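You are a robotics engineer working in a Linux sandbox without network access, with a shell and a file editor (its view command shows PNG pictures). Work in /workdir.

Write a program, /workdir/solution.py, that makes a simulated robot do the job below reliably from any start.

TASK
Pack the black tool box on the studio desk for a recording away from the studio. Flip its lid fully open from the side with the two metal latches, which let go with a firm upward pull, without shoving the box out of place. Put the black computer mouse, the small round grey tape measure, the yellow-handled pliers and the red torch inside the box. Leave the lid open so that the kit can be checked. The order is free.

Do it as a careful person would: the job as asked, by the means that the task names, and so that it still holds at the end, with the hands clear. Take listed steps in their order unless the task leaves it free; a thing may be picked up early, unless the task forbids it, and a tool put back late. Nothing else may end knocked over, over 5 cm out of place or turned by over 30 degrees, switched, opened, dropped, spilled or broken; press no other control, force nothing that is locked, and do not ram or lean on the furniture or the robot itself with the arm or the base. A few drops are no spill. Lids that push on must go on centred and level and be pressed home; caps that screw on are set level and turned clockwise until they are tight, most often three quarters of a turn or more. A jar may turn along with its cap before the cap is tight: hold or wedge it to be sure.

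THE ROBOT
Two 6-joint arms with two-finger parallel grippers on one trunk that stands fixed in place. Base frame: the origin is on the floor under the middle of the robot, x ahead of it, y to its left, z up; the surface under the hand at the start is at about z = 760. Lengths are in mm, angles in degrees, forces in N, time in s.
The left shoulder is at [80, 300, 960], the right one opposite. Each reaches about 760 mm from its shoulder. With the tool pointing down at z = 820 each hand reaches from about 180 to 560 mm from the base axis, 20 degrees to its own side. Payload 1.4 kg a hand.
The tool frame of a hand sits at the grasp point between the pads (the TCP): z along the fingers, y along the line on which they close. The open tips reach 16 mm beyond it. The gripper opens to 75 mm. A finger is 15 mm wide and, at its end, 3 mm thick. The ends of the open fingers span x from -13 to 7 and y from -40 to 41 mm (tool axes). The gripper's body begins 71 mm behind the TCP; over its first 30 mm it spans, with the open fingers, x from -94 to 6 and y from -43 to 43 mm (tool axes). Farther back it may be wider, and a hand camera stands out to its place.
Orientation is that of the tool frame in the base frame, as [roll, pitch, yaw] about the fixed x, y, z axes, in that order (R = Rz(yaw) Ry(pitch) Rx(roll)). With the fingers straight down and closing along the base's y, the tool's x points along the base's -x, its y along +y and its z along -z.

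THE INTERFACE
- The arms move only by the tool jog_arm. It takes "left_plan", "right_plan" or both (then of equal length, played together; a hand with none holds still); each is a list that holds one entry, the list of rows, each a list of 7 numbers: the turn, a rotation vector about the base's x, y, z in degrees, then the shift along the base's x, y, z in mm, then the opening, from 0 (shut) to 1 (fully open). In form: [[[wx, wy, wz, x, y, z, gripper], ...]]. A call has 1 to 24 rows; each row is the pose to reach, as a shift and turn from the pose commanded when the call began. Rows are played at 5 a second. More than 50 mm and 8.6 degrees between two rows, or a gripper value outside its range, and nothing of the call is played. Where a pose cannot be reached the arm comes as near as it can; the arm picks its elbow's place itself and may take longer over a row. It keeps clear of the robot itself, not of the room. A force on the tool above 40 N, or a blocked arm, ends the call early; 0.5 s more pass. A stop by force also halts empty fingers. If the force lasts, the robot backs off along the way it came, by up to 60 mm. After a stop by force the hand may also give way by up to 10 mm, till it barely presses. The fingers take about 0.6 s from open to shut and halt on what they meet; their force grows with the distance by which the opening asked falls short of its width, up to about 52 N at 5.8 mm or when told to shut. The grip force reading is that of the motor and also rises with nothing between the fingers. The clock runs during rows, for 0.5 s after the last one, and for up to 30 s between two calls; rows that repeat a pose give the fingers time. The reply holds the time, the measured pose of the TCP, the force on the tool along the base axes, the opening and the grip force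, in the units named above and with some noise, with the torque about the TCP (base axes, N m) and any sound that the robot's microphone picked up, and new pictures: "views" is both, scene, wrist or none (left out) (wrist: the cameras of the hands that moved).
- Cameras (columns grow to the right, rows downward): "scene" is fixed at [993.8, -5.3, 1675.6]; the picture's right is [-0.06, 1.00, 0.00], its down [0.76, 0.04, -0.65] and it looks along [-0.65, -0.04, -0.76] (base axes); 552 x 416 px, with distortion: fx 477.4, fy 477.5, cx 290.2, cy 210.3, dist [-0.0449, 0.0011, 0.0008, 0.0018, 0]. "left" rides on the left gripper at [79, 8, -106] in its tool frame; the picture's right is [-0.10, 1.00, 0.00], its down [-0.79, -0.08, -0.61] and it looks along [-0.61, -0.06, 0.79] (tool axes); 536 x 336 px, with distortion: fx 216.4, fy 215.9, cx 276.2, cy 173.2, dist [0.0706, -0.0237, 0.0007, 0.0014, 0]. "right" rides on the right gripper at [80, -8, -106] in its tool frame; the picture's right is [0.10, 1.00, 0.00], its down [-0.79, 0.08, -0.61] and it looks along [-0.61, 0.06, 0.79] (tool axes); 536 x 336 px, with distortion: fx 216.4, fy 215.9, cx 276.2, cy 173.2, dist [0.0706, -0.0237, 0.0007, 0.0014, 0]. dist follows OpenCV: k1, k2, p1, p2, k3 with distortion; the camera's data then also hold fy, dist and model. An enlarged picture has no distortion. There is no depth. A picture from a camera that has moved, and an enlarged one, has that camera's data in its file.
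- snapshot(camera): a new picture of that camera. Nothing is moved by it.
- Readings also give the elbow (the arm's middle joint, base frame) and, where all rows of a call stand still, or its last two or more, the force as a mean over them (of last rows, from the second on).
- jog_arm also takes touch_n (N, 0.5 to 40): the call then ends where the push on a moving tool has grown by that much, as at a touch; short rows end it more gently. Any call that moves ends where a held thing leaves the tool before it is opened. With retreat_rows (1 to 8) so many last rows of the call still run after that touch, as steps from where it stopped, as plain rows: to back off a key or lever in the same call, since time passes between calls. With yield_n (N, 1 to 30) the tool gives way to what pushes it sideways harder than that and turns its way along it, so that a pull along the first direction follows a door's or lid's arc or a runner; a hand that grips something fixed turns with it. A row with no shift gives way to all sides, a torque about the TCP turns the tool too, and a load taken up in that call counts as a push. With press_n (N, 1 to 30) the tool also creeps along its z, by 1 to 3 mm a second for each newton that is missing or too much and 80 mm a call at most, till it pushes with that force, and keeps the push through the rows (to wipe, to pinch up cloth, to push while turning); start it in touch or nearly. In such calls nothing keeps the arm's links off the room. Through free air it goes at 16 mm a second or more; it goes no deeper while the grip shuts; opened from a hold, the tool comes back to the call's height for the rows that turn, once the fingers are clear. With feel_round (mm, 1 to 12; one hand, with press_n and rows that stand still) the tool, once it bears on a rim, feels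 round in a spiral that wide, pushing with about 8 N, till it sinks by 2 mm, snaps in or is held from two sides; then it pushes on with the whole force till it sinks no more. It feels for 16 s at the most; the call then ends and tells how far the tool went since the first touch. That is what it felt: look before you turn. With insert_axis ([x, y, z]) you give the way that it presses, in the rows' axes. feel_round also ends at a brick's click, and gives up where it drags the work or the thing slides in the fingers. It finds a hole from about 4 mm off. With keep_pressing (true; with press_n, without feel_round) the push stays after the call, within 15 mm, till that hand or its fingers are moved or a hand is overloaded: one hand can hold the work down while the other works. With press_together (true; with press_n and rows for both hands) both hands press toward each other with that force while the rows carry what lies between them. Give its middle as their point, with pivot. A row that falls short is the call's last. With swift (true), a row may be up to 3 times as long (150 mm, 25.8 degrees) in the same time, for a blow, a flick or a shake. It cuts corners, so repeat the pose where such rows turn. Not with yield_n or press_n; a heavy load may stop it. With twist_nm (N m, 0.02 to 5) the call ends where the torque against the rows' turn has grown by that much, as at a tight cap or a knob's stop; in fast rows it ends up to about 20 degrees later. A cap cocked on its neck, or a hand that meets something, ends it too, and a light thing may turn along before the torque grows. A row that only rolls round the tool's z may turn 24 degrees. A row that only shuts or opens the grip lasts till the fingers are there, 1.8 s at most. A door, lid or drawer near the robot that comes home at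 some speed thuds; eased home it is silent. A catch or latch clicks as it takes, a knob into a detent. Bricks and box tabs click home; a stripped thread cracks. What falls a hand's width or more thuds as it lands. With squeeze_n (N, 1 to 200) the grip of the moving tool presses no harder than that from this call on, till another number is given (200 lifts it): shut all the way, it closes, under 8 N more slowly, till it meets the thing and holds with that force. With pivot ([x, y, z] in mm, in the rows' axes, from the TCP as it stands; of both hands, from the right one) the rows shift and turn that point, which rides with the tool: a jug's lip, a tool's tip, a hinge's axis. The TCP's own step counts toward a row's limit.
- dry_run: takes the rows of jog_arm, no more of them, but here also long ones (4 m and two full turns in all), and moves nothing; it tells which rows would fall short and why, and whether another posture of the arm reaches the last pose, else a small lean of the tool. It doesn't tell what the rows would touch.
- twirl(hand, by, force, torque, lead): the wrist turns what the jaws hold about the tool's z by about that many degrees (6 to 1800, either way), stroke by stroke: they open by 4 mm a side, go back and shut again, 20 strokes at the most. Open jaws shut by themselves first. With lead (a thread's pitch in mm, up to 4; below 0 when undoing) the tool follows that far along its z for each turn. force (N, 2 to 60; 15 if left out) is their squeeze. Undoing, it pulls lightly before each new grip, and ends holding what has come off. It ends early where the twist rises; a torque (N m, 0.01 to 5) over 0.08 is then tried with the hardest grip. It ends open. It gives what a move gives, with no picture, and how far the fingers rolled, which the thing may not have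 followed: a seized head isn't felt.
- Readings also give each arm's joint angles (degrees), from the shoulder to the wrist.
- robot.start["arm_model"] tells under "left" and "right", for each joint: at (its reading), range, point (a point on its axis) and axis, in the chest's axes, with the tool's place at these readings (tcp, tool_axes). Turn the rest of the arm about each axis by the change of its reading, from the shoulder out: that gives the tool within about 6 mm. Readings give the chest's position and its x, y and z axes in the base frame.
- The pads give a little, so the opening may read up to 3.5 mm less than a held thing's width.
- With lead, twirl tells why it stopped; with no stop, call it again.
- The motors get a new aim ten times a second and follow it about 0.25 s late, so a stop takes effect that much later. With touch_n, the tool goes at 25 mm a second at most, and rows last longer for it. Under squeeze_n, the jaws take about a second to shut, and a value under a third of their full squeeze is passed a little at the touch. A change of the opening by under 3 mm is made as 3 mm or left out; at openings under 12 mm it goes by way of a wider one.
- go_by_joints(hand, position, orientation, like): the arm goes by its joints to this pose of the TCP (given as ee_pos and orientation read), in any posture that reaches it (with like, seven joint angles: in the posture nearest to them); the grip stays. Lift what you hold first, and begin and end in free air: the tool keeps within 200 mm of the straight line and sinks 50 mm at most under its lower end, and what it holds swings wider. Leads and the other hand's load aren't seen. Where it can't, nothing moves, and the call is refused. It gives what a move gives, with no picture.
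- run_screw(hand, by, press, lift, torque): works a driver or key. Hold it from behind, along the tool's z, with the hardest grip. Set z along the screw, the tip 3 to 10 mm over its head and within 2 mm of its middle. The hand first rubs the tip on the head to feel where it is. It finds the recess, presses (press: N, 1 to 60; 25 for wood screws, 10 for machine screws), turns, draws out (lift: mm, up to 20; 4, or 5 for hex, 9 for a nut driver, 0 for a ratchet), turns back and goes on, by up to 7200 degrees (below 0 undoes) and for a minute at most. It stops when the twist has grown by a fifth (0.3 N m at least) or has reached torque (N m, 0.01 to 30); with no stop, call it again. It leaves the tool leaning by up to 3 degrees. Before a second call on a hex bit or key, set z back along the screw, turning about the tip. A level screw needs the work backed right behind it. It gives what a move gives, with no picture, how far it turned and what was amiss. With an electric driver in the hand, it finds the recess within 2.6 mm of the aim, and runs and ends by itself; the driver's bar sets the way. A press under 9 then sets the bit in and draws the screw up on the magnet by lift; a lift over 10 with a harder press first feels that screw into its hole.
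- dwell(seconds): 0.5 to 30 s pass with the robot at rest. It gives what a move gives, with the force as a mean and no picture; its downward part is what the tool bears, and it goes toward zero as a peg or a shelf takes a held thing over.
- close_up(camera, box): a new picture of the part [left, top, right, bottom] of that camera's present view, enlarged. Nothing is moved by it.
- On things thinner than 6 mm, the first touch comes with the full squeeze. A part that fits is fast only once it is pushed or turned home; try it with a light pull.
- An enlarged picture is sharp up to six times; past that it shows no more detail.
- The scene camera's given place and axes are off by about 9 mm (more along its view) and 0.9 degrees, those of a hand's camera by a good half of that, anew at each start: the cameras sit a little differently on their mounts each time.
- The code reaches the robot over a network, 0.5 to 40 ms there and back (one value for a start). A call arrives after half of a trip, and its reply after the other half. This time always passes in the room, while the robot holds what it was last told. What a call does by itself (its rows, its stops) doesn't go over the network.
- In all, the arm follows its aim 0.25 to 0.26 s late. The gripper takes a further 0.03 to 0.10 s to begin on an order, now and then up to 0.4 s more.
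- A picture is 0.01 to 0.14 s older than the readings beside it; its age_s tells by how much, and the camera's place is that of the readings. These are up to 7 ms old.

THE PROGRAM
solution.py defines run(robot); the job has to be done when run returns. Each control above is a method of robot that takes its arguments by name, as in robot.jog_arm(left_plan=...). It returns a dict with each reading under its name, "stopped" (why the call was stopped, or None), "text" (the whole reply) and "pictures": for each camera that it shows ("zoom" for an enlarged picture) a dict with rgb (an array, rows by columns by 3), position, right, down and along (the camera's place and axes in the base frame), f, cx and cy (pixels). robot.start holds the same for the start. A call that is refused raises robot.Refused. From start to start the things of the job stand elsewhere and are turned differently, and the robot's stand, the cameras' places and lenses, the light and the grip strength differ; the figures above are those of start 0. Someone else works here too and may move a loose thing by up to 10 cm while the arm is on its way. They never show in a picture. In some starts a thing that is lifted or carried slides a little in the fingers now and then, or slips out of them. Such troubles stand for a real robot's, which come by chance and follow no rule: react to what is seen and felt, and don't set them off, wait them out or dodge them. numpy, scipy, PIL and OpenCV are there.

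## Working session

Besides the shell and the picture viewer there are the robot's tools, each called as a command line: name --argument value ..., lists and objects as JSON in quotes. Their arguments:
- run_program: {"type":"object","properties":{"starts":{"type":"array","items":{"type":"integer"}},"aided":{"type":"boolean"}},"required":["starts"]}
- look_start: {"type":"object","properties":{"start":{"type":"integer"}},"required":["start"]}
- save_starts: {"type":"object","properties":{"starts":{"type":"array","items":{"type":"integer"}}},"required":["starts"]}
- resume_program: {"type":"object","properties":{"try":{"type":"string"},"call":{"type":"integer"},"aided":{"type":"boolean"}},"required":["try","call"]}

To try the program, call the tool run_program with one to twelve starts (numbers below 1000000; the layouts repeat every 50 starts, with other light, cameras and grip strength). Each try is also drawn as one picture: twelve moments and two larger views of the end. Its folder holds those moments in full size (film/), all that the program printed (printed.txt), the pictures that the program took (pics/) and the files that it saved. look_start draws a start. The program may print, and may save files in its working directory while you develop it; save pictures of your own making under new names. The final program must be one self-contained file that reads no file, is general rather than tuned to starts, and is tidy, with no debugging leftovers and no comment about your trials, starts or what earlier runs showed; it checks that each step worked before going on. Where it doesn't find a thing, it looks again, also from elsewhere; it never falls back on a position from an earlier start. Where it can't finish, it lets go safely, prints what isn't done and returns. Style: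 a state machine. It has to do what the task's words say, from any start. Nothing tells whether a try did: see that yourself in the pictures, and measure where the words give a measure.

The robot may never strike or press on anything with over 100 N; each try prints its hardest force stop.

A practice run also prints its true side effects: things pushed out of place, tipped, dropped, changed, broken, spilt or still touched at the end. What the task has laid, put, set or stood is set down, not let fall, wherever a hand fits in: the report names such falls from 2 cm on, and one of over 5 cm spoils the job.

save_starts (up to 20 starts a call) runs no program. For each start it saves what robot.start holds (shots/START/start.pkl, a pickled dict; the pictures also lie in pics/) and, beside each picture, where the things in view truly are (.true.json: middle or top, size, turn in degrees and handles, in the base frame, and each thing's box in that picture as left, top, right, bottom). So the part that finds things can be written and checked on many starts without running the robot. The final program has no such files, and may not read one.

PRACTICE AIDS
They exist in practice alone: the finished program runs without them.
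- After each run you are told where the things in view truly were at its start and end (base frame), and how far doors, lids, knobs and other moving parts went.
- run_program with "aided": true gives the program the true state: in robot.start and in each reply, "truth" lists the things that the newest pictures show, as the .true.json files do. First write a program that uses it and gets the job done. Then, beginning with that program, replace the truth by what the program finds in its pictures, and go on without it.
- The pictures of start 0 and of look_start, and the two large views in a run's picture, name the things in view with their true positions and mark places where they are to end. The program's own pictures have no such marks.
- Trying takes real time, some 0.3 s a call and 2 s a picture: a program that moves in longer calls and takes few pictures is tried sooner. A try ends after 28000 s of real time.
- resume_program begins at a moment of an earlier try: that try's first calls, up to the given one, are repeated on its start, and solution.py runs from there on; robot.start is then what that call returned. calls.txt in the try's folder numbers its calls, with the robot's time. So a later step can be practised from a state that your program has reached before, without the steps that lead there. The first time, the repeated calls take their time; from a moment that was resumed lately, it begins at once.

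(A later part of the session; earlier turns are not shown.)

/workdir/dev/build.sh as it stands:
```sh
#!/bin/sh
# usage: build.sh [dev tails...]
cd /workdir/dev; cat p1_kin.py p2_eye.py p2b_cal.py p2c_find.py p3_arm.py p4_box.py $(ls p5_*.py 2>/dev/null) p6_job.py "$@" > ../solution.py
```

```bash
cd /workdir/dev; sed -n 276,284p p6_job.py; cat p5_things.py; cat p0_head.py
```

```text
        rows = [arm.order(swung(arm.side, start, plane @ tug)) for tug in tugs]
        arm.weight, arm.trim = 2.0, np.zeros(6)
        rows.append(arm.order(swung(arm.side, start, (4 - blow.HANG) * UP)))
        jog({arm: rows, helper: [helper.order(blow.posture(shift, height=height)) for shift in (*strokes, blow.CLEAR)]}, swift=True)
        watch(self, "blow", level, "width", arm.width)  #D
        helper.follow(joint_line(helper.goal, blow.posture(blow.CLEAR)), 20)

    def unlatch(self):
        """One hand pulls the carry bar up firmly. Where that only lifts the box, the other one jolts it, harder each time."""


# -------------------------------------------------------------- the things

class Kind:
    """A kind of thing: its look, the score that shows it is there, its bulk and how it is gripped.

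    The grip is `width` wide, at `height`, within `along` of the middle, and may lean sideways by `lean`.
    The fingers shut with `squeeze` newtons while their tips bear on the desk with `press`.
    """

    def __init__(self, name, look, sure, balls, width, height, along, lean, weight, squeeze, press):
        self.name, self.look, self.sure, self.balls = name, look, sure, np.array(balls, float)
        self.width, self.height, self.along, self.lean, self.weight = width, height, along, lean, weight
        self.squeeze, self.press, self.opening = squeeze, press, min(width + 26, OPEN)

    def fits(self, width):
        return abs(width - self.width) < min(12, self.width / 2)


def pliers(spread):
    """Pliers with the handles `spread` degrees apart: nearly shut they are taken by both handles, else by one."""
    joint, by_one = np.array([44.0, 0, 0]), spread > 6
    frame = relative((np.array([-10, 17.9, 0]), about(2, -6.4))) if by_one else (np.zeros(3), about(2, -spread / 2))
    shape, balls = [], []
    for side, axes in ((1, np.eye(3)), (-1, about(2, spread))):
        half = pose_of(frame, joint - axes @ joint, axes)
        shape.append(placed(handle_shape(side), *half))
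        balls.append(pose_of(half, [(x, 20 * side, 8) for x in (-78, -50, -22, 6)] + [(46 + 11 * side, 0, 8), (80, 0, 8)])[0])
    return Kind("pliers", Look(np.vstack(shape), "yellow", period=360), 0.5, np.c_[np.vstack(balls), np.full(12, 8)],
                14 if by_one else 46, 8, (-10, 8), 4, 2.0, 45, 3.0)


TORCH = Kind("torch", Look(torch_shape(), "red"), 0.42,
             [(x, 0, 15 + (x + 70) / 30, 15) for x in (-68, -45, -22, 0, 22)] + [(45, 0, 22, 22), (64, 0, 22, 22)],
             31, 17, (-22, 14), 30, 1.7, 45, 1.0)
MOUSE = Kind("mouse", Look(mouse_shape(), clear=(78, 54)), 0.38,
             [(x, y, 19, 19) for x in (-37, -12, 12, 37) for y in (-12, 12)], 63, 17, (-10, 6), 8, 1.0, 28, 1.5)
TAPE = Kind("tape measure", Look(tape_shape(), clear=(58, 40)), 0.34,
            [(x, y, z, 6) for x in (-29, 29) for y in (-10, 10) for z in (6, 61)] + [(x, 0, z, 16) for x in (-17, 17) for z in (17, 50)],
            32, 36, (-4, 4), 12, 1.5, 40, 0.0)
FLAT_TAPE = Kind("tape measure", Look(round_shape([(29, 33.5), (33, 28)], [(3, 29, 33.5)]), clear=(56, 56), step=(7, 7, 180)), 0.44,
                 [(x, y, 17, 17) for x in (-12, 12) for y in (-12, 12)], 66, 16, (-1, 1), 5, 1.5, 40, 1.5)
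FORMS = [[pliers(spread) for spread in np.linspace(0, 26, 7)], [TORCH], [MOUSE], [TAPE, FLAT_TAPE]]
KINDS = [forms[0] for forms in FORMS]; PLIERS = KINDS[0]  #D
REGION = (170, -560), (720, 440)


class Thing:
    """A thing of the kit, in which of its forms it lies, and where it is thought to be."""

    def __init__(self, forms):
        self.kind, self.forms, self.place, self.tries, self.missed = forms[0], forms, None, 0, []
        self.seen = self.waits = self.held = self.packed = False

    @property
    def frame(self):
        return np.append(self.place[:2], DESK + self.packed * Box.FLOOR), about(2, self.place[2])

    def doubt(self, place):
        """What a place loses in score for each time that the thing was sought there in vain."""
        return 0.05 * sum(np.linalg.norm(place[:2] - missed[:2]) < 15 for missed in self.missed)

    def solids(self):
        return [Balls(pose_of(self.frame, self.kind.balls[:, :3])[0], self.kind.balls[:, 3] + 1)]


def backed(tcp, axes, back, up=0.0):
    """A pose drawn back along the fingers and raised."""
    return tcp - axes[..., 2] * np.asarray(back)[..., None] + up * UP, axes


def comfort(count, checks):
    """A score for the least of several margins; a check is made only on rows that the earlier ones left some hope."""
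    margin = np.full(count, 18.0)
    for check in checks:
        rows = np.flatnonzero(margin > -15)
        if len(rows):
            margin[rows] = np.minimum(margin[rows], check(rows))
        margin[margin <= -15] -= 5
    return np.interp(margin, (-400, -12, 0, 4, 12, 18), (-450, -60, -12, 4, 16, 20))


def hand_margin(side, tcp, axes, opening, solids):
    """The arm's room in mm at poses; the fingertips may come closer to things than the rest, and touch the desk."""
    hand = hand_balls(opening)
    tips = tcp[:, None] + hand[:12, :3] @ np.swapaxes(axes, 1, 2)
    return np.minimum(room_and_gap(side, inverse(side, tcp, axes), hand[12:], solids),
                      gap(tips, hand[:12, 3], [solid for solid in solids if solid is not DESK_TOP]) + 5)


class Reach:
    """Poses (x, y, z in the box; yaw, tilt, lean) in which a hand gets deep into the open box."""

    LOW, HIGH = (-170, -75, 0, -190, -45, -50), (170, 75, 125, 190, 72, 50)

    def __init__(self, box, side, solids):
        def score(x):
            tcp, axes = self.pose(box, x)
            margin = hand_margin(side, tcp, axes, 55, solids + box.solids())
            return 2 * np.minimum(margin, 12) - 0.6 * np.maximum(x[:, 2], 20) - 0.1 * abs(x[:, 5])

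        points = RANDOM.uniform(self.LOW, self.HIGH, (120000, 6))
        points = points[joint_room(inverse(side, *self.pose(box, points))) > -1][:6000]
        points = np.vstack([points, self.LOW])
        points = points[peaks(points, score(points), 35, 120)]
        points, values = polish(score, points, (20, 12, 14, 10, 9, 9), 8, 24, self.LOW, self.HIGH)
        self.points = points[values > values.max() - 22]

    @staticmethod
    def pose(box, x):
        return pose_of(box.frame, x[..., :3])[0], tool_axes(*x[..., 3:].T)


class Move:
    """A way for one hand to take a thing and to set it down elsewhere.

    Its first choices are the grip: which way round, tilt, lean, place along the thing, and the height to look from.
    """

    CLOSE, WAY_OUT = 30.0, ((0, 0), (22, 0), (22, 45))

    def __init__(self, thing, side, solids):
        self.thing, self.kind, self.side, self.solids = thing, thing.kind, side, solids
        self.low = (-1, -50, -self.kind.lean, self.kind.along[0], 35)
        self.high = (1, 62, self.kind.lean, self.kind.along[1], 90)
        self.choice, self.value, self.anywhere, self.early = None, -np.inf, False, False

    def grip(self, choices):
        """TCP and tool axes in the thing's frame."""
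        flip, tilt, lean, along = choices.T[:4]
        axes = tool_axes(180 * (flip if self.kind is FLAT_TAPE else flip > 0), tilt, lean)
        point = np.multiply.outer(along, (1, 0, 0)) + self.kind.height * UP
        return backed(point, axes, straddle(point, axes, self.kind.width + 8, 1.5))

    def hold(self):
        return pose_of(self.thing.frame, *self.grip(self.choice))

    def load(self, choices):
        """Centres of the held thing's balls in the tool frame."""
        tcp, axes = self.grip(choices)
        return (self.kind.balls[:, :3] - tcp[..., None, :]) @ axes

    def strain(self, choices):
        _, tilt, lean, along, hover = choices.T[:5]
        low, high = self.kind.along
        return ((tilt - 5) / 22) ** 2 + 4 * (lean / self.kind.lean) ** 2 + 8 * ((along - (low + high) / 2) / (high - low)) ** 2 + (90 - hover) / 20

    def pick_checks(self, frame, choices, solids):
        def check(rows, limit):
            back = np.minimum(choices[rows, 4], limit)
            return hand_margin(self.side, *backed(tcp[rows], axes[rows], back), OPEN if limit else self.kind.opening, solids)

        tcp, axes = pose_of(frame, *self.grip(choices))
        return [functools.partial(check, limit=limit) for limit in (0, np.inf, self.CLOSE)]

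    def place_checks(self, tcp, axes, load):
        def check(rows, back, up):
            at, turned = backed(tcp[rows], axes[rows], back, up)
            centres = at[:, None] + load[rows] @ np.swapaxes(turned, 1, 2)
            return np.minimum(hand_margin(self.side, at, turned, self.kind.width + 12, self.solids),
                              gap(centres, self.kind.balls[:, 3], hard) + 6)

        hard = [solid for solid in self.solids if isinstance(solid, Solid) and solid is not DESK_TOP]
        return [functools.partial(check, back=back, up=up) for back, up in self.WAY_OUT]

    def picks(self, choices):
        return [] if self.anywhere else self.pick_checks(self.thing.frame, choices, self.solids)

    def seek(self, targets, low, high, spread):
        """Search all choices, starting from the given targets and from the grips that are within reach."""
        low, high = np.array(self.low + low, float), np.array(self.high + high, float)
        grips = RANDOM.uniform(self.low, self.high, (1500, 5))
        values = comfort(len(grips), self.picks(grips)) - self.strain(grips) / 2
        if values.max() > -45:
            grips = grips[values > values.max() - 16]
            points = np.clip(np.c_[grips[RANDOM.choice(len(grips), len(targets))], targets], low, high)
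            spread = np.r_[0.3, 10, 0.3 * self.kind.lean, 6, 12, spread]
            points = points[peaks(points / spread, self.score(points), 3, 16)]
            points = polish(self.score, points, spread, 7, 36, low, high)[0]
            self.choice, self.value = climb(self.score, points, 0.5 * spread, 8, 4, 200, low, high)


class Packing(Move):
    """Into the open box; its further choices are the hand's pose there."""

    WAY_OUT = ((0, 0), (22, 0), (22, 50), (22, 110))

    def __init__(self, thing, side, solids, box, reach, packed, anywhere=False):
        super().__init__(thing, side, solids + box.solids())
        self.box, self.packed, self.anywhere = box, packed, anywhere
        spread = np.array([14, 10, 8, 7, 7, 6])
        targets = reach.points[RANDOM.choice(len(reach.points), 4000)]
        targets = targets + RANDOM.normal(size=targets.shape) * spread * RANDOM.uniform(0, 1.5, (len(targets), 1))
        self.seek(targets, Reach.LOW, Reach.HIGH, spread)

    def target(self, choices):
        """The hand's pose, raised till the thing clears the box's floor and what lies there, and the thing's fall."""
        (tcp, axes), radii = Reach.pose(self.box, choices[..., 5:]), self.kind.balls[:, 3]
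        centres = tcp[..., None, :] + self.load(choices) @ np.swapaxes(axes, -1, -2)
        floor = DESK + self.box.FLOOR
        rise = np.maximum((floor + radii - centres[..., 2]).max(-1), straddle(tcp, axes, self.kind.width + 8, floor) * -axes[..., 2, 2])
        for other in self.packed:
            offsets = other.centres - centres[..., None, :]
            overlap = (radii[:, None] + other.radii) ** 2 - (offsets[..., :2] ** 2).sum(-1)
            rise = np.maximum(rise, np.where(overlap > 0, offsets[..., 2] + np.sqrt(abs(overlap)), 0).max((-1, -2)))
        return tcp + rise[..., None] * UP, axes, centres[..., 2].mean(-1) + rise - floor - self.kind.balls[:, 2].mean()

    def score(self, choices):
        tcp, axes, fall = self.target(choices)
        load, (origin, turned) = self.load(choices), self.box.frame
        inside = abs((tcp[:, None] + load @ np.swapaxes(axes, 1, 2) - origin) @ turned)[..., :2]
        checks = [lambda rows: (self.box.INSIDE - inside - self.kind.balls[:, 3:]).min((1, 2)) + 9]
        checks += self.place_checks(tcp, axes, load) + self.picks(choices)
        if self.kind is TAPE:
            fall = fall + np.interp(abs(choices[:, 10] - choices[:, 2]), (10, 25), (0, 17))
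        cost = np.interp(fall, (0, 15, 34, 44, 200), (0, 6, 17, 32, 400))
        depth = 0.012 * abs(tcp[:, 1] - arm_base(self.side)[1])
        return comfort(len(choices), checks) - self.strain(choices) - cost + depth


class Staging(Move):
    """To a spot on the desk from which a packing move can take it; its further choices are that place."""

    def __init__(self, thing, side, solids, brink, packing, early=False):
        super().__init__(thing, side, solids)
        self.brink, self.packing, self.early = brink, packing, early
        low, high = (200, -420, -190), (600, 300, 190)
        self.seek(RANDOM.uniform(low, high, (9000, 3)), low, high, (20, 20, 12))

    def spot(self, choices):
        return np.concatenate([choices[..., 5:7], DESK + 0 * choices[..., 7:]], -1), about(2, choices[..., 7])

    def target(self, choices):
        return (*pose_of(self.spot(choices), *self.grip(choices)), 0.0)

    def score(self, choices):
        (origin, turned), packing = self.spot(choices), self.packing
        centres = origin[:, None] + self.kind.balls[:, :3] @ np.swapaxes(turned, 1, 2)
        others = [solid for solid in packing.solids + self.solids if solid is not DESK_TOP]
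        checks = [lambda rows: gap(centres, self.kind.balls[:, 3], others) - 8,
                  lambda rows: np.minimum(gap(centres[rows], -20, [self.brink]), self.brink.distance(origin[rows]) - 28)]
        checks += packing.pick_checks((origin, turned), np.tile(packing.choice, (len(choices), 1)), packing.solids)
        checks += self.place_checks(*self.target(choices)[:2], self.load(choices))
        checks += self.picks(choices)
        return comfort(len(choices), checks) - self.strain(choices) - 0.008 * np.linalg.norm(choices[:, 5:7] - self.thing.place[:2], axis=1)
"""Open the tool box and pack the mouse, the tape measure, the pliers and the torch into it.

The hand cameras calibrate the arms and find everything by its edges. `Job` is the state machine:
survey, unlatch, open_lid, then pick, put and check for each thing, and finish; `choose` selects
the next step, `find` looks for a thing that is not where it was, and `recover` follows a failure.
Lengths are in mm, angles in degrees and forces in N, all in the robot's base frame.
"""
```

```bash
cd /workdir/dev; cat p3_arm.py; cat tail_log.py; cat x13.py; cat mkck.py
```

```text
# -------------------------------------------------------------------- arms

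class Failed(Exception):
    """A step did not work; the state machine decides what follows."""


def jog(orders, **options):
    """Play equally long lists of poses on one or both arms; False after a stop or a row that fell short."""
    arms = list(orders)
    rows, last = [], [arm.aim for arm in arms]
    for poses in zip(*orders.values()):
        steps = [(new[0] - old[0], rotvec(new[1] @ old[1].T)) for new, old in zip(poses, last)]
        size = max(max(np.linalg.norm(shift) / 49, np.linalg.norm(swing) / 8.45) for shift, swing in steps)
        shares = [3 / max(size, 3)] if options.get("swift") else np.linspace(0, 1, int(size) + 2)[1:]
        rows += [[(old[0] + shift * t, rotmat(swing * t) @ old[1]) for old, (shift, swing) in zip(last, steps)] for t in shares]
        last = rows[-1]
    if len(arms) == 1 and arms[0].squeeze:
        options["squeeze_n"] = arms[0].squeeze
    for i in range(0, len(rows), 24):
        parts = dict(zip(arms, zip(*rows[i:i + 24])))
        plans = {arm.side + "_plan": [np.round([[*rotvec(axes @ arm.aim[1].T), *(tcp - arm.aim[0]), arm.opening / OPEN]
                                                for tcp, axes in part], 4).tolist()] for arm, part in parts.items()}
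        reply = arms[0].robot.jog_arm(**plans, **options)
        short = [int(row) for row in re.findall(r"out of reach.*?row (\d+)", reply["text"])]
        for arm in (arms[0], arms[0].other):
            arm.reply = reply
            if reply["stopped"]:
                arm.anchor()
                arm.adrift = True
            elif arm in parts:
                arm.aim, arm.goal = parts[arm][min(short, default=0) - 1], arm.q if short else arm.goal
        if reply["stopped"] or short:
            return False
    return True


class Arm:
    """One arm, moved in true joint angles: the readings plus the calibration."""

    FRICTION = np.array([0.17, 0.1, 0.3, 0.25, 0.32, 0.3])
    STIFFNESS = np.array([90.0, 90.0, 90.0, 12.0, 12.0, 12.0])
    WRIST_LEAD = 7.5

    def __init__(self, robot, side):
        self.robot, self.side, self.other = robot, side, None
        self.reply = robot.start
        self.calibration = Calibration()
        self.aim = reading_pose(self.reply, side)
        self.goal = self.q
        self.heading, self.trim, self.adrift = np.zeros(6), np.zeros(6), False
        self.opening, self.squeeze = OPEN, None
        self.load, self.weight = np.zeros((0, 4)), 0.0

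    @property
    def q(self):
        return inverse(self.side, *reading_pose(self.reply, self.side), nearest=True) + self.calibration.values[:6]

    @property
    def pose(self):
        return forward(self.side, self.q)[:2]

    @property
    def miss(self):
        return self.pose[0] - forward(self.side, self.goal)[0]

    @property
    def width(self):
        return self.reply[self.side + "_gripper_width"]

    @property
    def balls(self):
        return np.vstack([hand_balls(max(self.opening, self.width)), self.load])

    def anchor(self):
        """Take the readings for the commanded pose."""
        self.aim, self.goal, self.trim = reading_pose(self.reply, self.side), self.q, np.zeros(6)

    def lag(self, q):
        """Degrees by which friction holds each joint back; the shoulder's grows with the arm's reach."""
        reach = np.linalg.norm((forward(self.side, q)[2][4] - arm_base(self.side))[:2])
        return (self.FRICTION + np.eye(6)[1] * reach / 900) * self.heading

    def give(self, q, force, torque=(0, 0, 0)):
        """Degrees by which the order must lead each joint for the TCP to exert a force and a torque."""
        tcp, axes, _ = forward(self.side, q + np.vstack([np.zeros(6), np.degrees(0.001) * np.eye(6)]))
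        effort = (tcp[1:] - tcp[0]) @ force + 1000 * np.radians(rotvec(axes[1:] @ axes[0].T)) @ torque
        lead = np.degrees(effort / self.STIFFNESS)
        return lead * self.WRIST_LEAD / max(*abs(lead[3:]), self.WRIST_LEAD)

    def order(self, q, *effort):
        """The pose to ask for to get to a posture, ahead of friction and load."""
        self.heading = np.clip(self.heading + (q - self.goal) / 0.15, -1, 1)
        self.goal = q
        lead = self.trim + self.lag(q) + self.give(q, *(effort or [self.weight * UP]))
        return forward(self.side, np.clip(q + lead - self.calibration.values[:6], Q_LOW, Q_HIGH))[:2]

    def play(self, postures, **options):
        return jog({self: [self.order(q) for q in postures]}, **options)

    def follow(self, line, step, **options):
        """Move along a dense line of postures, by about `step` mm a row."""
        tcp = forward(self.side, line)[0]
        length = np.maximum(np.linalg.norm(np.diff(tcp, axis=0), axis=1), 5.2 * np.linalg.norm(np.diff(line, axis=0), axis=1))
        run = np.r_[0, np.cumsum(length / np.broadcast_to(step, len(line))[1:] + 1e-9)]
        stops = np.linspace(0, run[-1], int(run[-1]) + 2)[1:]
        return self.play(np.stack([np.interp(stops, run, column) for column in line.T], 1), **options)

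    def straight(self, tcp, axes=None, step=10.0, **options):
        start, start_axes, _ = forward(self.side, self.goal)
        t = np.linspace(0, 1, 25)[:, None]
        swing = np.zeros(3) if axes is None else rotvec(axes @ start_axes.T)
        line = inverse(self.side, start + (tcp - start) * t, rotmat(swing * t) @ start_axes, nearest=True)
        return self.follow(np.clip(line, Q_LOW - 1, Q_HIGH + 1), step, **options)

    def settle(self, tolerance=1.5):
        """In free air, work off what sag and friction leave between the goal and the readings."""
        for _ in range(4):
            if np.linalg.norm(self.miss) < tolerance:
                break
            error = self.goal - self.q
            heading = np.where(abs(error) > 0.12, np.sign(error), self.heading)
            self.trim = np.clip(self.trim + np.where(heading * self.heading > 0, 0.8, 0.4) * error, -5, 5)
            self.heading = heading
            self.play([self.goal])

    def grip(self, opening, squeeze=None):
        self.opening, self.squeeze = float(np.clip(opening, 0, OPEN)), squeeze or self.squeeze
        jog({self: [self.aim] * 3})

    def look(self):
        view = View(self.side, {**self.reply, "pictures": self.robot.snapshot(camera=self.side)["pictures"]})
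        view.position, view.axes = self.calibration.camera(view, self.calibration.values)
        return view

    def solids(self, q=None, margin=0.0):
        """The arm as an obstacle to the other one."""
        hand = np.vstack([[(-5, 0, -5, 34), (-25, 0, -40, 52), (-44, 0, -95, 62), (65, 0, -113, 42)], self.load])
        centres, radii = arm_balls(self.side, self.q if q is None else q, hand)
        return [Balls(centres, radii + margin)]

    def route(self, goal, solids, margin=35.0):
        """A line of postures round the solids, closer to them only near a tight start or goal."""
        start, balls = self.goal, self.balls
        ends = np.array([start, goal])
        tight = clearance(self.side, ends, balls, solids) - 2

        def is_free(q):
            away = np.linalg.norm((q[:, None] - ends) * Q_WEIGHT, axis=-1)
            needed = np.minimum(wanted, (tight + 0.03 * wanted * np.maximum(away - 2, 0)).min(1))
            return (clearance(self.side, q, balls, solids) > needed) & (joint_room(q) > min(0, joint_room(ends).min() - 1))

        for wanted in (margin, margin / 2, margin / 5):
            path = find_path(start, goal, is_free)
            if path:
                return np.vstack([joint_line(a, b, 0.5) for a, b in zip(path, path[1:])])
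        raise Failed("no free path for the %s arm" % self.side)

    def travel(self, goal, solids, margin=35.0):
        """Go round the solids to a posture. After a stop the commanded pose is known only roughly, till the arm hangs free again."""
        tcp, axes = reading_pose(self.reply, self.side)
        if max(np.linalg.norm(tcp - self.aim[0]), 4 * np.linalg.norm(rotvec(axes @ self.aim[1].T))) > 15 + 8 * self.weight:
            note("  anchor", self.side, tcp - self.aim[0], rotvec(axes @ self.aim[1].T))  #D
            self.anchor()
        line = self.route(goal, solids, margin)
        self.trim = np.zeros(6)
        done = self.follow(line, np.clip(clearance(self.side, line, self.balls, solids) * 0.8, 8, 40))
        if done and self.adrift and not self.weight:
            note("  adrift", self.side, self.miss)  #D
            self.aim, self.adrift = forward(self.side, self.q + self.lag(goal) - self.calibration.values[:6])[:2], False
            return self.play([goal])
        return done


# ---- dev only
import pickle, time, traceback, io, base64, zlib
np.set_printoptions(precision=1, suppress=True, linewidth=220)
VERBOSE = globals().get('VERBOSE', 1); DEV_PATIENCE = globals().get("DEV_PATIENCE", 4)
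class Logged:
    def __init__(s, r): s.r = r; s.start = r.start; s.Refused = r.Refused; s.log = []; s.T = {t['name']: t for t in r.start.get('truth', [])}; s.n = 0; s.watch = False; s.marks = []; s.ck = []; s.aided = 'truth' in r.start; s.T0 = dict(s.T)
    def __getattr__(s, name):
        def f(**kw):
            if s.watch and name == 'jog_arm': kw = dict(kw, views='scene')
            r = getattr(s.r, name)(**kw); s.n += 1
            s.log.append((name, kw, {k: ({c: p for c, p in v.items() if c != 'scene'} if k == 'pictures' else v) for k, v in dict(r).items()}))
            s.T.update({t['name']: t for t in r.get('truth', [])})
            if r.get('stopped'): print('  call', s.n, 'STOP', r['stopped'].split(' (the readings')[0].split('; the comm')[0][11:])
            for l in r.get('text', '').split('\n'):
                if 'sound' in l or 'hear' in l or 'leant' in l: print('  call', s.n, l)
                if 'out of reach' in l: print('  call', s.n, l[:5], 'SHORT', l[l.index('(row'):][:90])
            return r
        return f
    def save(s): pickle.dump((dict(s.start), s.log), open('log.pkl', 'wb')); pickle.dump(s.ck, open('ckpt.pkl', 'wb'))
def note(*a, level=1):
    if level <= VERBOSE: print(*[round(float(x), 2) if isinstance(x, (float, np.floating)) or isinstance(x, np.ndarray) and x.ndim == 0 else x for x in a])
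def watch(job, *a, level=1):
    R = job.robot
    if level > VERBOSE: return
    if not R.aided: return note(R.n, *a)
    R.snapshot(camera='scene'); L, T, T0 = R.T['tool box lid'], R.T['tool box'], R.T0['tool box']
    note(R.n, *a, '| lid', L['now'], 'z', int(L['pivot'][2]) - 884, int(L['handles'][0][2]) - 890, 'box', ((np.array(T['centre']) - T0['centre']) @ job.box.frame[1])[:2], T['yaw'] - T0['yaw'])
TRUE = {'mouse': ('computer mouse', 90), 'tape measure': ('tape measure', 0), 'torch': ('torch', 0), 'pliers': ('pliers', 0)}
def truth(job, thing, place=None):
    R = job.robot
    if not R.aided: return ''
    name, turn = TRUE[thing.kind.name]; R.T.pop(name, None)
    for cam in ('scene', job.move.side if job.move else 'right'):
        if name not in R.T: R.snapshot(camera=cam)
    if name not in R.T: return 'unseen'
    T = R.T[name]; p = np.array([*T['centre'][:2], T['yaw'] + turn])
    return 'true z %s tilt %s %s' % (np.array(T['foot_top_z']) - 760, T['tilt'], '' if place is None else wrap(p - place))
def offset(job, thing):
    name, turn = TRUE[thing.kind.name]; T = job.robot.T.get(name)
    return wrap(np.array([*T['centre'][:2], T['yaw'] + turn]) - thing.place) if T else ''
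def _named(name): return globals()[name]
class _P(pickle.Pickler):
    def persistent_id(s, o):
        if isinstance(o, Logged): return 'robot'
        if isinstance(o, Kind): return 'kind:' + o.name + '#%d' % [f.index(o) for f in FORMS if o in f][0]
        if isinstance(o, View): return 'view'
        if o is DESK_TOP: return 'class:DESK_TOP'
        if isinstance(o, dict) and 'left_ee_pos' in o: return 'reply'
        if isinstance(o, type) and globals().get(o.__name__) is o and o.__module__ == Job.__module__: return 'class:' + o.__name__
def checkpoint(job, state):
    if job.robot.log and job.robot.log[-1][0] != 'jog_arm': job.robot.dwell(seconds=0.5)
    f = io.BytesIO(); _P(f, 2).dump((job, state, job.robot.T0)); job.robot.ck.append((job.robot.n, state, f.getvalue(), (job.robot.log[-1][2] if job.robot.log else job.robot.start)['t'])); job.robot.save()
    if state == globals().get('END'): raise SystemExit
    note('==', job.robot.n, state, 't', round(job.arms['left'].reply.get('t', 0)), level=2 if state in ('choose', 'put', 'check', 'pick') else 1)
def resumed(job, state):
    R = job.robot
    if 'STATES' not in globals() or R.start['t'] == 0: return job, state
    _, STATE, CALL = min(STATES, key=lambda s: abs(np.array(s[0]) - [R.start['t'], *R.start['left_ee_pos'], *R.start['right_ee_pos']]).sum())
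    R.base = CALL
    class U(pickle.Unpickler):
        def persistent_load(s, p): return R if p == 'robot' else R.start if p == 'reply' else None if p == 'view' else globals()[p[6:]] if p.startswith('class:') else kind_of(p)
    old, state, R.T0 = U(io.BytesIO(zlib.decompress(base64.b85decode(STATE)))).load(); R.n = CALL; R.T = {**R.T0, **R.T}
    for side, arm in old.arms.items(): arm.__dict__ = {**job.arms[side].__dict__, **arm.__dict__}
    for a in old.things: a.__dict__ = {**job.things[0].__dict__, 'seen': True, **a.__dict__, 'forms': [t for t in job.things if t.kind.name == a.kind.name][0].forms}
    old.things.sort(key=lambda t: [k.name for k in KINDS].index(t.kind.name))
    for k, v in globals().get('FIX', {}).get(CALL, {}).items(): [t for t in old.things if t.kind.name == k][0].place = np.array(v, float)
    old.__dict__ = {**job.__dict__, **old.__dict__}; old.views = []
    old.__dict__.update(globals().get('SET', {}))
    if old.brink is None: old.brink = Solid((globals().get('BRINK', 225) - 500, 0, DESK), (500, 2000, 500))
    if old.home is None: old.home = old.box.place.copy()
    return old, globals().get('BEGIN', 'choose' if state == 'done' else state)
def kind_of(p): return [f for f in FORMS if f[0].name == p[5:].split('#')[0]][0][int((p + '#0').split('#')[1])]
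_run = run
def run(robot):
    robot = Logged(robot)
    try: _run(robot)
    except SystemExit: pass
    except Exception: traceback.print_exc()
    finally: robot.save()


def state_of(job, arm):
    t = job.robot.T['pliers']; return '%4.1f/%4.1f z%3d t%2d' % (arm.width, arm.reply['right_grasp_force'], t['foot_top_z'][0] - 760, t['tilt'])
def trial(job, tilt, lean, squeeze, press=3, high=0, along=-2, first=False):
    thing = job.thing = job.things[0]; arm = job.arms['right']; thing.tries = 9
    move = job.move = Move(thing, 'right', []); move.choice = np.array([-1, tilt, lean, along, 60.])
    arm.opening, arm.weight = OPEN, 0.0
    if first: job.go(arm, inverse(arm.side, *backed(*move.hold(), 60)))
    arm.straight(*backed(*move.hold(), 45), step=25); arm.settle()
    look, views = thing.kind.look, [arm.look()]
    place, score = look.locate(views, thing.place[:2] - 40, thing.place[:2] + 40, tries=8)[0]
    if score < 0.45: print('lost', score); raise SystemExit
    thing.place = place
    arm.straight(*backed(*move.hold(), 20), step=15); arm.settle()
    arm.straight(*backed(*move.hold(), 0, high), step=8); z0 = arm.miss[2]
    arm.weight = -press; arm.play([arm.goal] * 2); z1 = arm.miss[2]
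    arm.opening, arm.squeeze = 0.0, squeeze; arm.play([arm.goal] * 7); out = [state_of(job, arm)]; z2 = arm.miss[2]
    arm.weight = 2.0; arm.straight(*backed(*move.hold(), 0, high + 14), step=7); out.append(state_of(job, arm))
    for s in (2, 3):
        if arm.width > 30: arm.reply = job.robot.dwell(seconds=s); out.append(state_of(job, arm))
    print('T', tilt, lean, 'sq', squeeze, 'pr', press, high, along, 'dz %.1f %.1f %.1f' % (z0, z1, z2), ' | '.join(out))
    if arm.width > 30: arm.straight(*backed(*move.hold(), 0, high - 1), step=7)
    arm.weight = 0.0; arm.grip(OPEN); arm.straight(*backed(*move.hold(), 45), step=25)
def experiment(job):
    trial(job, 35, 0, 45, first=True)
    for a in ((35, 0, 20), (35, 3, 45), (35, -3, 45), (46, 0, 45), (46, 0, 20), (35, 0, 45, 3, 0, -25), (10, 4, 45), (10, -4, 45), (10, 0, 45, 0, 3), (10, 0, 20, 0, 3), (10, 0, 45, 0, 6)): trial(job, *a)
    raise SystemExit
Job.experiment = experiment
BEGIN = 'experiment'
# usage: mkck.py RUN | RUN:INDEX ... -> dev/state.py ; prints the calls to resume from
import sys,pickle,zlib,base64
out=[]
for a in sys.argv[1:]:
    run,*i=a.split(':'); ck=pickle.load(open('/workdir/runs/'+run+'/ckpt.pkl','rb'))
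    if not i: print(run,[(i,c[0],c[1]) for i,c in enumerate(ck)]); continue
    n,s,b,*t=ck[int(i[0])]; t=t[0] if t else pickle.load(open('/workdir/runs/'+run+'/log.pkl','rb'))[1][n-1][2]['t']
    r=pickle.load(open('/workdir/runs/'+run+'/log.pkl','rb')); r=[e[2] for e in r[1] if abs(e[2].get('t',-9)-t)<0.06 and 'left_ee_pos' in e[2]] or [r[0]]; t=[t]+list(r[-1]['left_ee_pos'])+list(r[-1]['right_ee_pos'])
    out.append((t,base64.b85encode(zlib.compress(b)).decode(),n)); print('resume',run,'call',n,s,t)
if out: open('/workdir/dev/state.py','w').write('\nSTATES=%r\n'%out)
```

```bash
cd /workdir/dev; sed -i 's/if score < 0.45: print/if score < 0.3: print/' x13.py; ./build.sh state.py tail_log.py x13.py; python3 -m py_compile ../solution.py; sed -n 1,200p p4_box.py | head -120
```

```text
# ----------------------------------------------------------------- the box

class Box:
    """The tool box: its place (x, y, yaw) and its lid's angle."""

    HINGE = np.array([0.0, 106.0, 124.0])
    BAR_HEIGHT, LID_TOP, FLOOR, WIDE_OPEN = 191.0, 177.0, 4.0, 105.0
    INSIDE = np.array([190.0, 94.0])

    def __init__(self, place, angle=0.0):
        self.place, self.angle = np.array(place, float), angle

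    @property
    def frame(self):
        return np.append(self.place[:2], DESK), about(2, self.place[2])

    @property
    def is_open(self):
        return self.angle > 98

    def contains(self, places):
        return (abs((places[..., :2] - self.place[:2]) @ self.frame[1][:2, :2]) < self.INSIDE).all(-1)

    def lid_frame(self, angle):
        """The frame in which the lid, at any angle, keeps the coordinates it has when shut."""
        hinge, axes = pose_of(self.frame, self.HINGE, about(0, -np.asarray(angle, float)))
        return hinge - apply(axes, self.HINGE), axes

    @staticmethod
    def block(frame, centre, half, radius=0.0):
        return Solid(pose_of(frame, centre)[0], np.subtract(half, radius), frame[1], radius)

    def body(self):
        return [self.block(self.frame, (0, 0, 62), (199, 105, 62), 2)]

    def walls(self):
        return [self.block(self.frame, centre, half) for s in (-1, 1)
                for centre, half in (((0, 100 * s, 62), (199, 5, 62)), ((195 * s, 0, 62), (4, 105, 62)))]

    def lid(self, angle):
        return [self.block(self.lid_frame(angle), (0, 0, 150), (199, 105, 27), 10)]

    def bar(self, angle):
        return [self.block(self.lid_frame(angle), (0, 0, 187), (88, 12, 11), 6)]

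    def skirt(self, angle):
        return [self.block(self.lid_frame(angle), (0, -102, 150), (199, 3, 27))]

    def lid_load(self, angle):
        """The force at the bar that carries the lid."""
        return 6.0 * np.cos(np.radians(angle + 16)) * self.lid_frame(angle / 2 + 10)[1][:, 2]

    def solids(self):
        return (self.walls() if self.angle > 45 else self.body()) + self.lid(self.angle) + self.bar(self.angle)

    def agreement(self, views, states, sigma):
        """How well the views bear out states (x, y, yaw, lid angle) of the box."""
        body = frames(states)
        hinge, axes = pose_of(body, self.HINGE, about(0, -states[:, 3]))
        lid = hinge - apply(axes, self.HINGE), axes
        shapes = (RIM_EDGES, OPEN_LID_EDGES) if states[0, 3] > 45 else (BODY_EDGES, LID_EDGES)
        parts = [agreement(shape, "grey", sigma, views, *frame, margin=300) for shape, frame in zip(shapes, (body, lid))]
        return (np.mean(parts, 0) + np.min(parts, 0)) / 2

    def fit(self, views, reach, angles):
        """The best state within `reach` mm of the present place, and its score; a far one has to be clearly better."""
        spread = np.array([reach, reach, reach / 4])
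        bounds = np.append(self.place - spread, angles[0]), np.append(self.place + spread, angles[1])
        states = RANDOM.uniform(*bounds, (reach ** 2, 4))
        states = states[peaks(states * (1, 1, 3, 1), self.agreement(views, states, 3.5), 25, 12)]
        states = np.vstack([states, np.append(self.place, np.clip(self.angle, *angles))])
        for sigma in (2.5, 1.2, 0.6):
            states, scores = polish(lambda x: self.agreement(views, x, sigma), states, np.multiply(sigma, (4, 4, 1.2, 2)), 5, 30, *bounds)
        best = np.argmax(scores - np.interp(np.linalg.norm(states[:, :2] - self.place[:2], axis=1), (12, 40), (0, 0.09)))
        return climb(lambda x: self.agreement(views, x, 0.6), states[best, None], (1.5, 1.5, 0.4, 0.8), 4, 6, 80, *bounds)


def room_and_gap(side, q, hand, solids, enough=25.0):
    """How comfortable postures are, in mm: the lesser of their joint room and their clearance."""
    value = np.minimum(3 * joint_room(q), enough)
    reached = value > 0
    if reached.any():
        value[reached] = np.minimum(value[reached], clearance(side, q[reached], hand, solids))
    return np.where(reached, value, value - 60)


def wrist_levers(side, q, way):
    """The torque in N m on each wrist joint from one newton on the fingertips."""
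    tcp, axes, _ = forward(side, np.nan_to_num(q)[..., None, :] + 0.01 * np.eye(7, 6, -1)[[0, 4, 5, 6]])
    tips = (tcp + 16 * axes[..., 2]) @ way
    return np.degrees(tips[..., 1:] - tips[..., :1]) / 10


class Lift:
    """A way for one hand to hold the carry bar and raise the lid to an angle, with a load in N on the wrist."""

    LOW, HIGH = (-1, -45, -45, -48, -25), (1, 50, 45, 48, 25)

    def __init__(self, box, side, angle, solids, lean=0.0, load=0.0):
        self.box, self.side, self.angle, self.solids, self.lean, self.load = box, side, angle, solids, lean, load
        self.choice, self.value = search(self.score, self.LOW, self.HIGH, 1500, 5)

    def poses(self, angle, back=0.0, choices=None):
        flip, tilt, first_lean, last_lean, along = (self.choice if choices is None else choices).T
        lean = first_lean + (last_lean - first_lean) * np.asarray(angle) / self.angle
        axes = about(0, lean) @ tool_axes(180 * (flip > 0), tilt)
        point = np.multiply.outer(along, (1, 0, 0)) + self.box.BAR_HEIGHT * UP
        back = back + straddle(point, axes, 24, self.box.LID_TOP + 1)
        return pose_of(self.box.lid_frame(angle), point - axes[..., 2] * back[..., None], axes)

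    def posture(self, angle, back=0.0, choices=None):
        return inverse(self.side, *self.poses(angle, back, choices))

    def score(self, choices):
        hand, values = hand_balls(45)[12:], []
        steps = [(angle, 0) for angle in np.linspace(0, self.angle, int(self.angle / 20) + 2)] + [(0, 30), (self.angle, 30)]
        for angle, back in steps:
            solids = self.solids + self.box.body() + self.box.lid(angle)
```

resume_program --try "050_start4" --call 48 --aided true

```text
start 4: the program ran to its end; ended at 334 s after 162 calls; force stops 0; side effects: none; picture: runs/056_start4/film.png
truly, at the start (base frame, mm): tool box lid middle [445.0, 45.0, 927.0], turned to -0.0 degrees (shut 0.0, open 105.0); computer mouse middle [438.0, -287.0, 779.0], turned -99.0 degrees; tool box middle [446.0, 45.0, 821.0], turned -93.0 degrees; tape measure middle [261.0, 66.0, 793.0], turned -42.0 degrees; pliers middle [421.0, -385.0, 768.0], turned -14.0 degrees; torch middle [260.0, -228.0, 782.0], turned 77.0 degrees; notepad middle [380.0, 430.0, 764.0], turned -90.0 degrees; water bottle middle [590.0, 390.0, 866.0], turned -90.0 degrees; lid middle [590.0, 390.0, 970.0], turned -90.0 degrees; tumbler middle [490.0, -510.0, 806.0], turned -90.0 degrees; controller play key middle [670.0, -318.0, 794.0], slid to -0.0 (shut 0.0, open 3.0); controller record key middle [670.0, -284.0, 794.0], slid to -0.0 (shut 0.0, open 3.0); controller stop key middle [670.0, -352.0, 794.0], slid to -0.0 (shut 0.0, open 3.0); controller arm key middle [670.0, -250.0, 794.0], slid to -0.0 (shut 0.0, open 3.0); controller undo key middle [670.0, -386.0, 794.0], slid to -0.0 (shut 0.0, open 3.0); controller bounce key middle [670.0, -420.0, 794.0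], slid to -0.0 (shut 0.0, open 3.0)
truly, at the end (base frame, mm): tool box lid middle [445.0, 45.0, 927.0], turned to -0.0 degrees (shut 0.0, open 105.0); computer mouse middle [438.0, -287.0, 779.0], turned -99.0 degrees; tool box middle [446.0, 45.0, 821.0], turned -93.0 degrees; tape measure middle [261.0, 66.0, 793.0], turned -42.0 degrees; pliers middle [420.0, -386.0, 768.0], turned -13.0 degrees; torch middle [260.0, -228.0, 782.0], turned 77.0 degrees; tumbler middle [490.0, -510.0, 806.0], turned -90.0 degrees; controller undo key middle [670.0, -386.0, 794.0], slid to -0.0 (shut 0.0, open 3.0); controller stop key middle [670.0, -352.0, 794.0], slid to -0.0 (shut 0.0, open 3.0); controller bounce key middle [670.0, -420.0, 794.0], slid to -0.0 (shut 0.0, open 3.0); mug middle [520.0, -630.0, 807.0], turned -30.0 degrees; controller play key middle [670.0, -318.0, 794.0], slid to -0.0 (shut 0.0, open 3.0); controller record key middle [670.0, -284.0, 794.0], slid to -0.0 (shut 0.0, open 3.0); controller arm key middle [670.0, -250.0, 794.0], slid to -0.0 (shut 0.0, open 3.0); transport controller middle [710.0, -370.0, 775.0], turned -90.0 degrees; controller level fader middle [715.0, -485.0, 798.0], slid to 35.0 (shut 0.0, open 70.0)
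truly, parts that move: tool box lid turns from 0 (shut) to 105 (open) degrees: -0 at the start, -0 to -0 on the way, -0 at the end; controller play key slides from 0 (shut) to 3 (open) mm: -0 at the start, -0 to -0 on the way, -0 at the end; controller record key slides from 0 (shut) to 3 (open) mm: -0 at the start, -0 to -0 on the way, -0 at the end; controller stop key slides from 0 (shut) to 3 (open) mm: -0 at the start, -0 to -0 on the way, -0 at the end; controller arm key slides from 0 (shut) to 3 (open) mm: -0 at the start, -0 to -0 on the way, -0 at the end; controller undo key slides from 0 (shut) to 3 (open) mm: -0 at the start, -0 to -0 on the way, -0 at the end; controller bounce key slides from 0 (shut) to 3 (open) mm: -0 at the start, -0 to -0 on the way, -0 at the end; controller level fader slides from 0 (shut) to 70 (open) mm: 35 at the start, 35 to 35 on the way, 35 at the end
== 48 experiment t 86
T 35 0 sq 45 pr 3 0 -2 dz 0.8 0.5 0.4 47.9/44.4 z -2 t 1 | 47.9/44.4 z  9 t 1 | 47.9/44.8 z  9 t 1 | 47.9/44.6 z  9 t 1
T 35 0 sq 20 pr 3 0 -2 dz 1.1 0.7 0.5 47.9/16.4 z -2 t 1 | 47.7/16.7 z  8 t 1 | 47.7/16.7 z  8 t 1 | 47.7/15.9 z  8 t 1
T 35 3 sq 45 pr 3 0 -2 dz 1.6 1.1 0.1 49.1/45.2 z -2 t 1 | 49.1/45.5 z  9 t 1 | 49.1/45.6 z 10 t 1 | 49.1/44.9 z 10 t 1
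T 35 -3 sq 45 pr 3 0 -2 dz 1.1 0.5 -0.0 47.7/44.0 z -2 t 1 | 47.7/44.4 z  9 t 1 | 47.7/44.5 z 10 t 1 | 47.7/44.6 z 10 t 1
T 46 0 sq 45 pr 3 0 -2 dz 1.5 0.9 0.9 49.8/45.2 z -2 t 1 | 49.8/45.8 z  8 t 0 | 49.8/45.1 z  9 t 0 | 49.8/45.1 z  9 t 0
T 46 0 sq 20 pr 3 0 -2 dz 1.6 1.1 1.1 47.5/16.8 z -2 t 1 | 47.2/16.2 z 10 t 0 | 47.2/16.9 z 10 t 1 | 47.2/16.2 z 10 t 1
T 35 0 sq 45 pr 3 0 -25 dz 0.9 0.5 0.6 51.9/41.8 z -1 t 1 | 51.9/41.8 z  9 t 0 | 51.9/41.7 z  9 t 0 | 51.9/41.9 z  9 t 0
T 10 4 sq 45 pr 3 0 -2 dz -0.4 -0.5 -1.3 48.9/45.0 z -2 t 1 | 48.9/45.3 z 10 t 1 | 48.9/45.5 z 10 t 1 | 48.9/45.6 z 10 t 1
T 10 -4 sq 45 pr 3 0 -2 dz 0.4 -0.7 -1.4 48.3/45.3 z -2 t 1 | 48.3/45.4 z 11 t 1 | 48.3/45.3 z 11 t 1 | 48.3/45.0 z 11 t 1
T 10 0 sq 45 pr 0 3 -2 dz -1.6 -1.6 -1.9 49.8/45.4 z -2 t 1 | 49.8/45.6 z 10 t 1 | 49.8/45.5 z 11 t 1 | 49.8/45.6 z 11 t 1
T 10 0 sq 20 pr 0 3 -2 dz 0.1 0.1 0.1 48.3/16.4 z -2 t 1 | 48.3/15.9 z 11 t 0 | 48.3/16.4 z 11 t 1 | 48.3/16.8 z 11 t 1
T 10 0 sq 45 pr 0 6 -2 dz -0.7 -0.7 -0.4 48.5/44.2 z -2 t 1 | 48.5/44.3 z 10 t 1 | 48.5/44.6 z 10 t 1 | 48.5/44.4 z 10 t 1
```

```bash
cd /workdir; ls runs | tail -12; cat runs/054*/printed.txt | cut -c1-220; cat dev/x12.py; cat runs/052*/printed.txt | cut -c1-220 | tail -60
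```

```text
047_start7
048_start7
049_start34
050_start4
050_start7
051_start10
051_start7
052_start7
053_start7
054_start4
055_start4
056_start4
== 48 experiment t 86
TRIAL right [-1. 20.  0. -2. 80.] 3 45 width 46 put 48.5 true z [72. 90.] tilt 1 
  call 96 STOP row 10 (right hand): the held thing left the tool
TRIAL right [-1. 35.  0. -2. 80.] 3 45 width 46 FAIL the pliers has slipped
TRIAL right [-1. 48.  0. -2. 50.] 3 45 width 46 find 75.0 true z [-2. 17.] tilt 1 
no pose 60
TRIAL right [  1. -30.   0.  -2.  50.] 3 45 width 14 put 13.7 true z [39. 60.] tilt 2 
no pose -45
TRIAL right [-1. 10.  0. -2. 80.] 3 45 width 14 put 14.5 true z [66. 95.] tilt 6 
TRIAL right [-1. 25.  0. -2. 80.] 3 45 width 14 put 13.9 true z [67. 86.] tilt 1 
TRIAL right [-1. 36.  0. -2. 80.] 3 45 width 14 put 13.7 true z [51. 76.] tilt 5 
TRIAL right [-1. 36.  0. -2. 80.] 7 45 width 14 put 13.7 true z [59. 77.] tilt 1 
TRIAL right [-1. 36.  0. -2. 80.] 3 15 width 14 put 14.9 true z [39. 80.] tilt 13 
no pose 48
no pose 48
  call 358 STOP row 7 (right hand): the held thing left the tool
TRIAL right [ -1. -30.   0.  -2.  80.] 3 45 width 14 FAIL the pliers has slipped


def prepare(job, sides, tilt, along):
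    thing = job.thing = job.things[0]; thing.tries = 0; thing.missed = []
    if not job.spot(thing, thing.place[:2], 120, False): return print('not seen')
    best = -99
    for side in sides:
        move = Move(thing, side, job.room(thing) + job.box.solids())
        C = np.array([[f, tilt, 0, along, h] for f in (-1, 1) for h in (80, 50)], float); v = comfort(4, move.picks(C)); move.choice = C[v.argmax()]
        if v.max() > best: best, job.move = v.max(), move
    if best < -20: return print('no pose', tilt)
    return job.move
def trial(job, tilt, press, squeeze, along=-2):
    global VERBOSE
    VERBOSE = 0
    try:
        move = prepare(job, SIDES, tilt, along)
        if not move: return
        thing, arm = job.thing, job.arms[move.side]
        thing.kind.press, thing.kind.squeeze = press, squeeze
        state = job.pick()
        print('TRIAL', move.side, move.choice, press, squeeze, 'width', thing.kind.width, state, arm.width, truth(job, thing))
        if state == 'put': job.set_down(arm, [backed(*move.hold(), back) for back in (0, 22, move.choice[4])])
    except Failed as e:
        print('TRIAL', job.move.side, job.move.choice, press, squeeze, 'width', job.thing.kind.width, 'FAIL', e)
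        for arm in job.arms.values(): job.empty(arm)
def spread(job):
    move = prepare(job, SIDES, 5, -30); arm = job.arms[move.side]
    job.park(arm.other); job.go(arm, inverse(arm.side, *backed(*move.hold(), 60))); arm.settle(); job.lies_there(arm, job.thing, 1.0)
    arm.grip(0); arm.straight(*backed(*move.hold(), 30)); arm.settle(); arm.straight(*backed(*move.hold(), 2)); arm.grip(60); arm.grip(60); arm.grip(30); arm.straight(*backed(*move.hold(), 60)); arm.opening = OPEN
def experiment(job):
    for a in ((20, 3, 45), (35, 3, 45), (48, 3, 45), (60, 3, 45), (-30, 3, 45), (-45, 3, 45)): trial(job, *a)
    spread(job)
    for a in ((10, 3, 45), (25, 3, 45), (36, 3, 45), (36, 7, 45), (36, 3, 15), (48, 3, 45), (48, 7, 45), (-30, 3, 45)): trial(job, *a)
    raise SystemExit
Job.experiment = experiment
BEGIN = 'experiment'
== 500 find t 1048
  spot 2 False pliers [  49.7   46.5 -107.8] 0.62 true z [-2. 17.] tilt 1 [-21.   40.9  33.1]
pliers Staging right [   0.8   21.7   -0.    -0.9   90.   309.7 -246.7  -64.7] -20.36 fall 0.0
  hover [-7.3 -3.8 -2.4] 0.44 rival [0.4 0.1 0.5] 0.44 true z [-2. 17.] tilt 1 [-13.7  44.7  35.5]
  hover [1.5 2.  1.7] 0.35 rival [ 4.4  5.1 -1.5] 0.32 true z [-2. 17.] tilt 1 [-15.3  42.7  33.8]
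  down [2.6 2.1 1.8] 115.51
  grip 15.1 [2.5 0.8 2.3]
  over 15.1 true z [65. 87.] tilt 2 
  set 15.1 [ 1.  -1.7  1.9] true z [-2. 19.] tilt 2 
  left true z [-2. 17.] tilt 1 [-14.7 -29.5  26.9]
  spot 2 False pliers [ -0.6   3.6 361.3] 0.68 true z [-2. 17.] tilt 1 [-14.1 -33.1  25.6]
pliers Packing left [ -0.2  36.8  -1.8  -2.5  81.  111.3 -48.2   8.5 -94.8  39.2  16.9] -13.72 fall 34.47
  hover [11.3 -9.2 -1.1] 0.52 rival [0.1 0.  0.1] 0.52 true z [-2. 17.] tilt 1 [-25.4 -24.   26.7]
  hover [ 1.5 -5.1 -1.5] 0.46 rival [-0.2  0.2 -0.1] 0.46 true z [-2. 17.] tilt 1 [-26.8 -18.9  28.2]
  down [ 0.   0.6 -0.5] 57.69
  grip 16.6 [ 0.3  1.2 -0.5]
  call 557 STOP row 8 (left hand): the held thing left the tool
pick: the pliers has slipped
== 557 recover t 1158
  slipped at [ 317.3 -239.3  812. ] 0.0 true z [-2. 17.] tilt 1 [-28.1 -11.4  28.4]
  adrift left [0.2 0.4 2. ]
  adrift right [ 0.8  1.5 -1. ]
box fit [ 2.2  3.7 -0.3] 104.85 0.33 0.16
== 572 find t 1180
  spot 2 False pliers [-11.5  15.7 360.7] 0.67 true z [-2. 17.] tilt 1 [-15.5 -35.5  27.8]
pliers Packing left [  -0.6   34.     0.4   -5.6   71.5  116.7  -38.4   26.7 -107.7   30.2   24.7] -13.02 fall 33.27
  hover [ 3.2 -1.1  0.2] 0.49 rival [0.2 0.1 0.2] 0.49 true z [-2. 17.] tilt 1 [-18.7 -34.4  27.6]
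  hover [-0.2 -1.9  0.7] 0.45 rival [-0.  -0.  -0.1] 0.45 true z [-2. 17.] tilt 1 [-18.5 -32.5  27. ]
  down [ 0.4 -0.1 -0.8] 66.03
  grip 13.2 [ 0.4 -2.1 -0.6]
  call 594 STOP row 6 (left hand): the held thing left the tool
pick: the pliers has slipped
== 594 recover t 1231
  slipped at [ 301.9 -215.8  816.5] 0.0 true z [-2. 17.] tilt 1 [-24.6 -23.5  28.3]
  adrift left [ 0.  -1.4 -0.5]
  adrift right [-0.6 -1.2 -1.3]
box fit [-2.9 -0.  -0.4] 103.78 0.32 0.16
== 608 finish t 1251
box fit [ 5.6  0.9 -0.4] 105.56 0.34 0.21
== 616 done t 1274
Not done: the pliers is not in the box.
```

```bash
cd /workdir; ls runs/054_start4 runs/052_start7 | head -40; grep -l "left the tool" runs/*/printed.txt; grep -h "left the tool" runs/*/printed.txt | head -30; tail -5 runs/054_start4/calls.txt | cut -c1-300
```

```text
runs/052_start7:
calls.txt
ckpt.pkl
film
film.png
log.pkl
pics
printed.txt
solution.py

runs/054_start4:
calls.txt
ckpt.pkl
film
film.png
log.pkl
pics
printed.txt
solution.py
runs/018_start15/printed.txt
runs/018_start16/printed.txt
runs/019_start15/printed.txt
runs/032_start16/printed.txt
runs/033_start16/printed.txt
runs/034_start19/printed.txt
runs/036_start16/printed.txt
runs/039_start7/printed.txt
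runs/042_start16/printed.txt
runs/043_start16/printed.txt
runs/044_start16/printed.txt
runs/045_start16/printed.txt
runs/047_start7/printed.txt
runs/048_start7/printed.txt
runs/050_start7/printed.txt
runs/052_start7/printed.txt
runs/054_start4/printed.txt
  call 65 STOP stopped in row 7 (left hand): the held thing left the tool; the commanded pose is now the measured one
  call 68 STOP stopped in row 2 (left hand): the held thing left the tool; the commanded pose is now the measured one
  call 18 STOP stopped in row 4 (left hand): the held thing left the tool; the commanded pose is now the measured one
  call 102 STOP stopped in row 3 (left hand): the held thing left the tool; the commanded pose is now the measured one
  call 72 STOP stopped in row 2 (right hand): the held thing left the tool; the commanded pose is now the measured one
  call 69 STOP stopped in row 2 (left hand): the held thing left the tool; the commanded pose is now the measured one
  call 71 STOP stopped in row 2 (right hand): the held thing left the tool; the commanded pose is now the measured one
  call 177 STOP stopped in row 2 (left hand): the held thing left the tool; the commanded pose is now the measured one
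  call 125 STOP row 2 (left hand): the held thing left the tool
  call 233 STOP row 5 (right hand): the held thing left the tool
  call 72 STOP row 2 (left hand): the held thing left the tool
  call 159 STOP row 10 (left hand): the held thing left the tool
  call 299 STOP row 5 (right hand): the held thing left the tool
  call 329 STOP row 4 (left hand): the held thing left the tool
  call 360 STOP row 1 (left hand): the held thing left the tool
  call 401 STOP row 9 (left hand): the held thing left the tool
  call 118 STOP row 3 (left hand): the held thing left the tool
  call 133 STOP row 3 (left hand): the held thing left the tool
  call 228 STOP row 2 (left hand): the held thing left the tool
  call 136 STOP row 3 (left hand): the held thing left the tool
  call 211 STOP row 4 (right hand): the held thing left the tool
  call 557 STOP row 8 (left hand): the held thing left the tool
  call 594 STOP row 6 (left hand): the held thing left the tool
  call 96 STOP row 10 (right hand): the held thing left the tool
  call 358 STOP row 7 (right hand): the held thing left the tool
359 502.1 s jog_arm
360 502.1 s snapshot
361 503.5 s jog_arm
362 504.6 s jog_arm
363 506.4 s jog_arm
```

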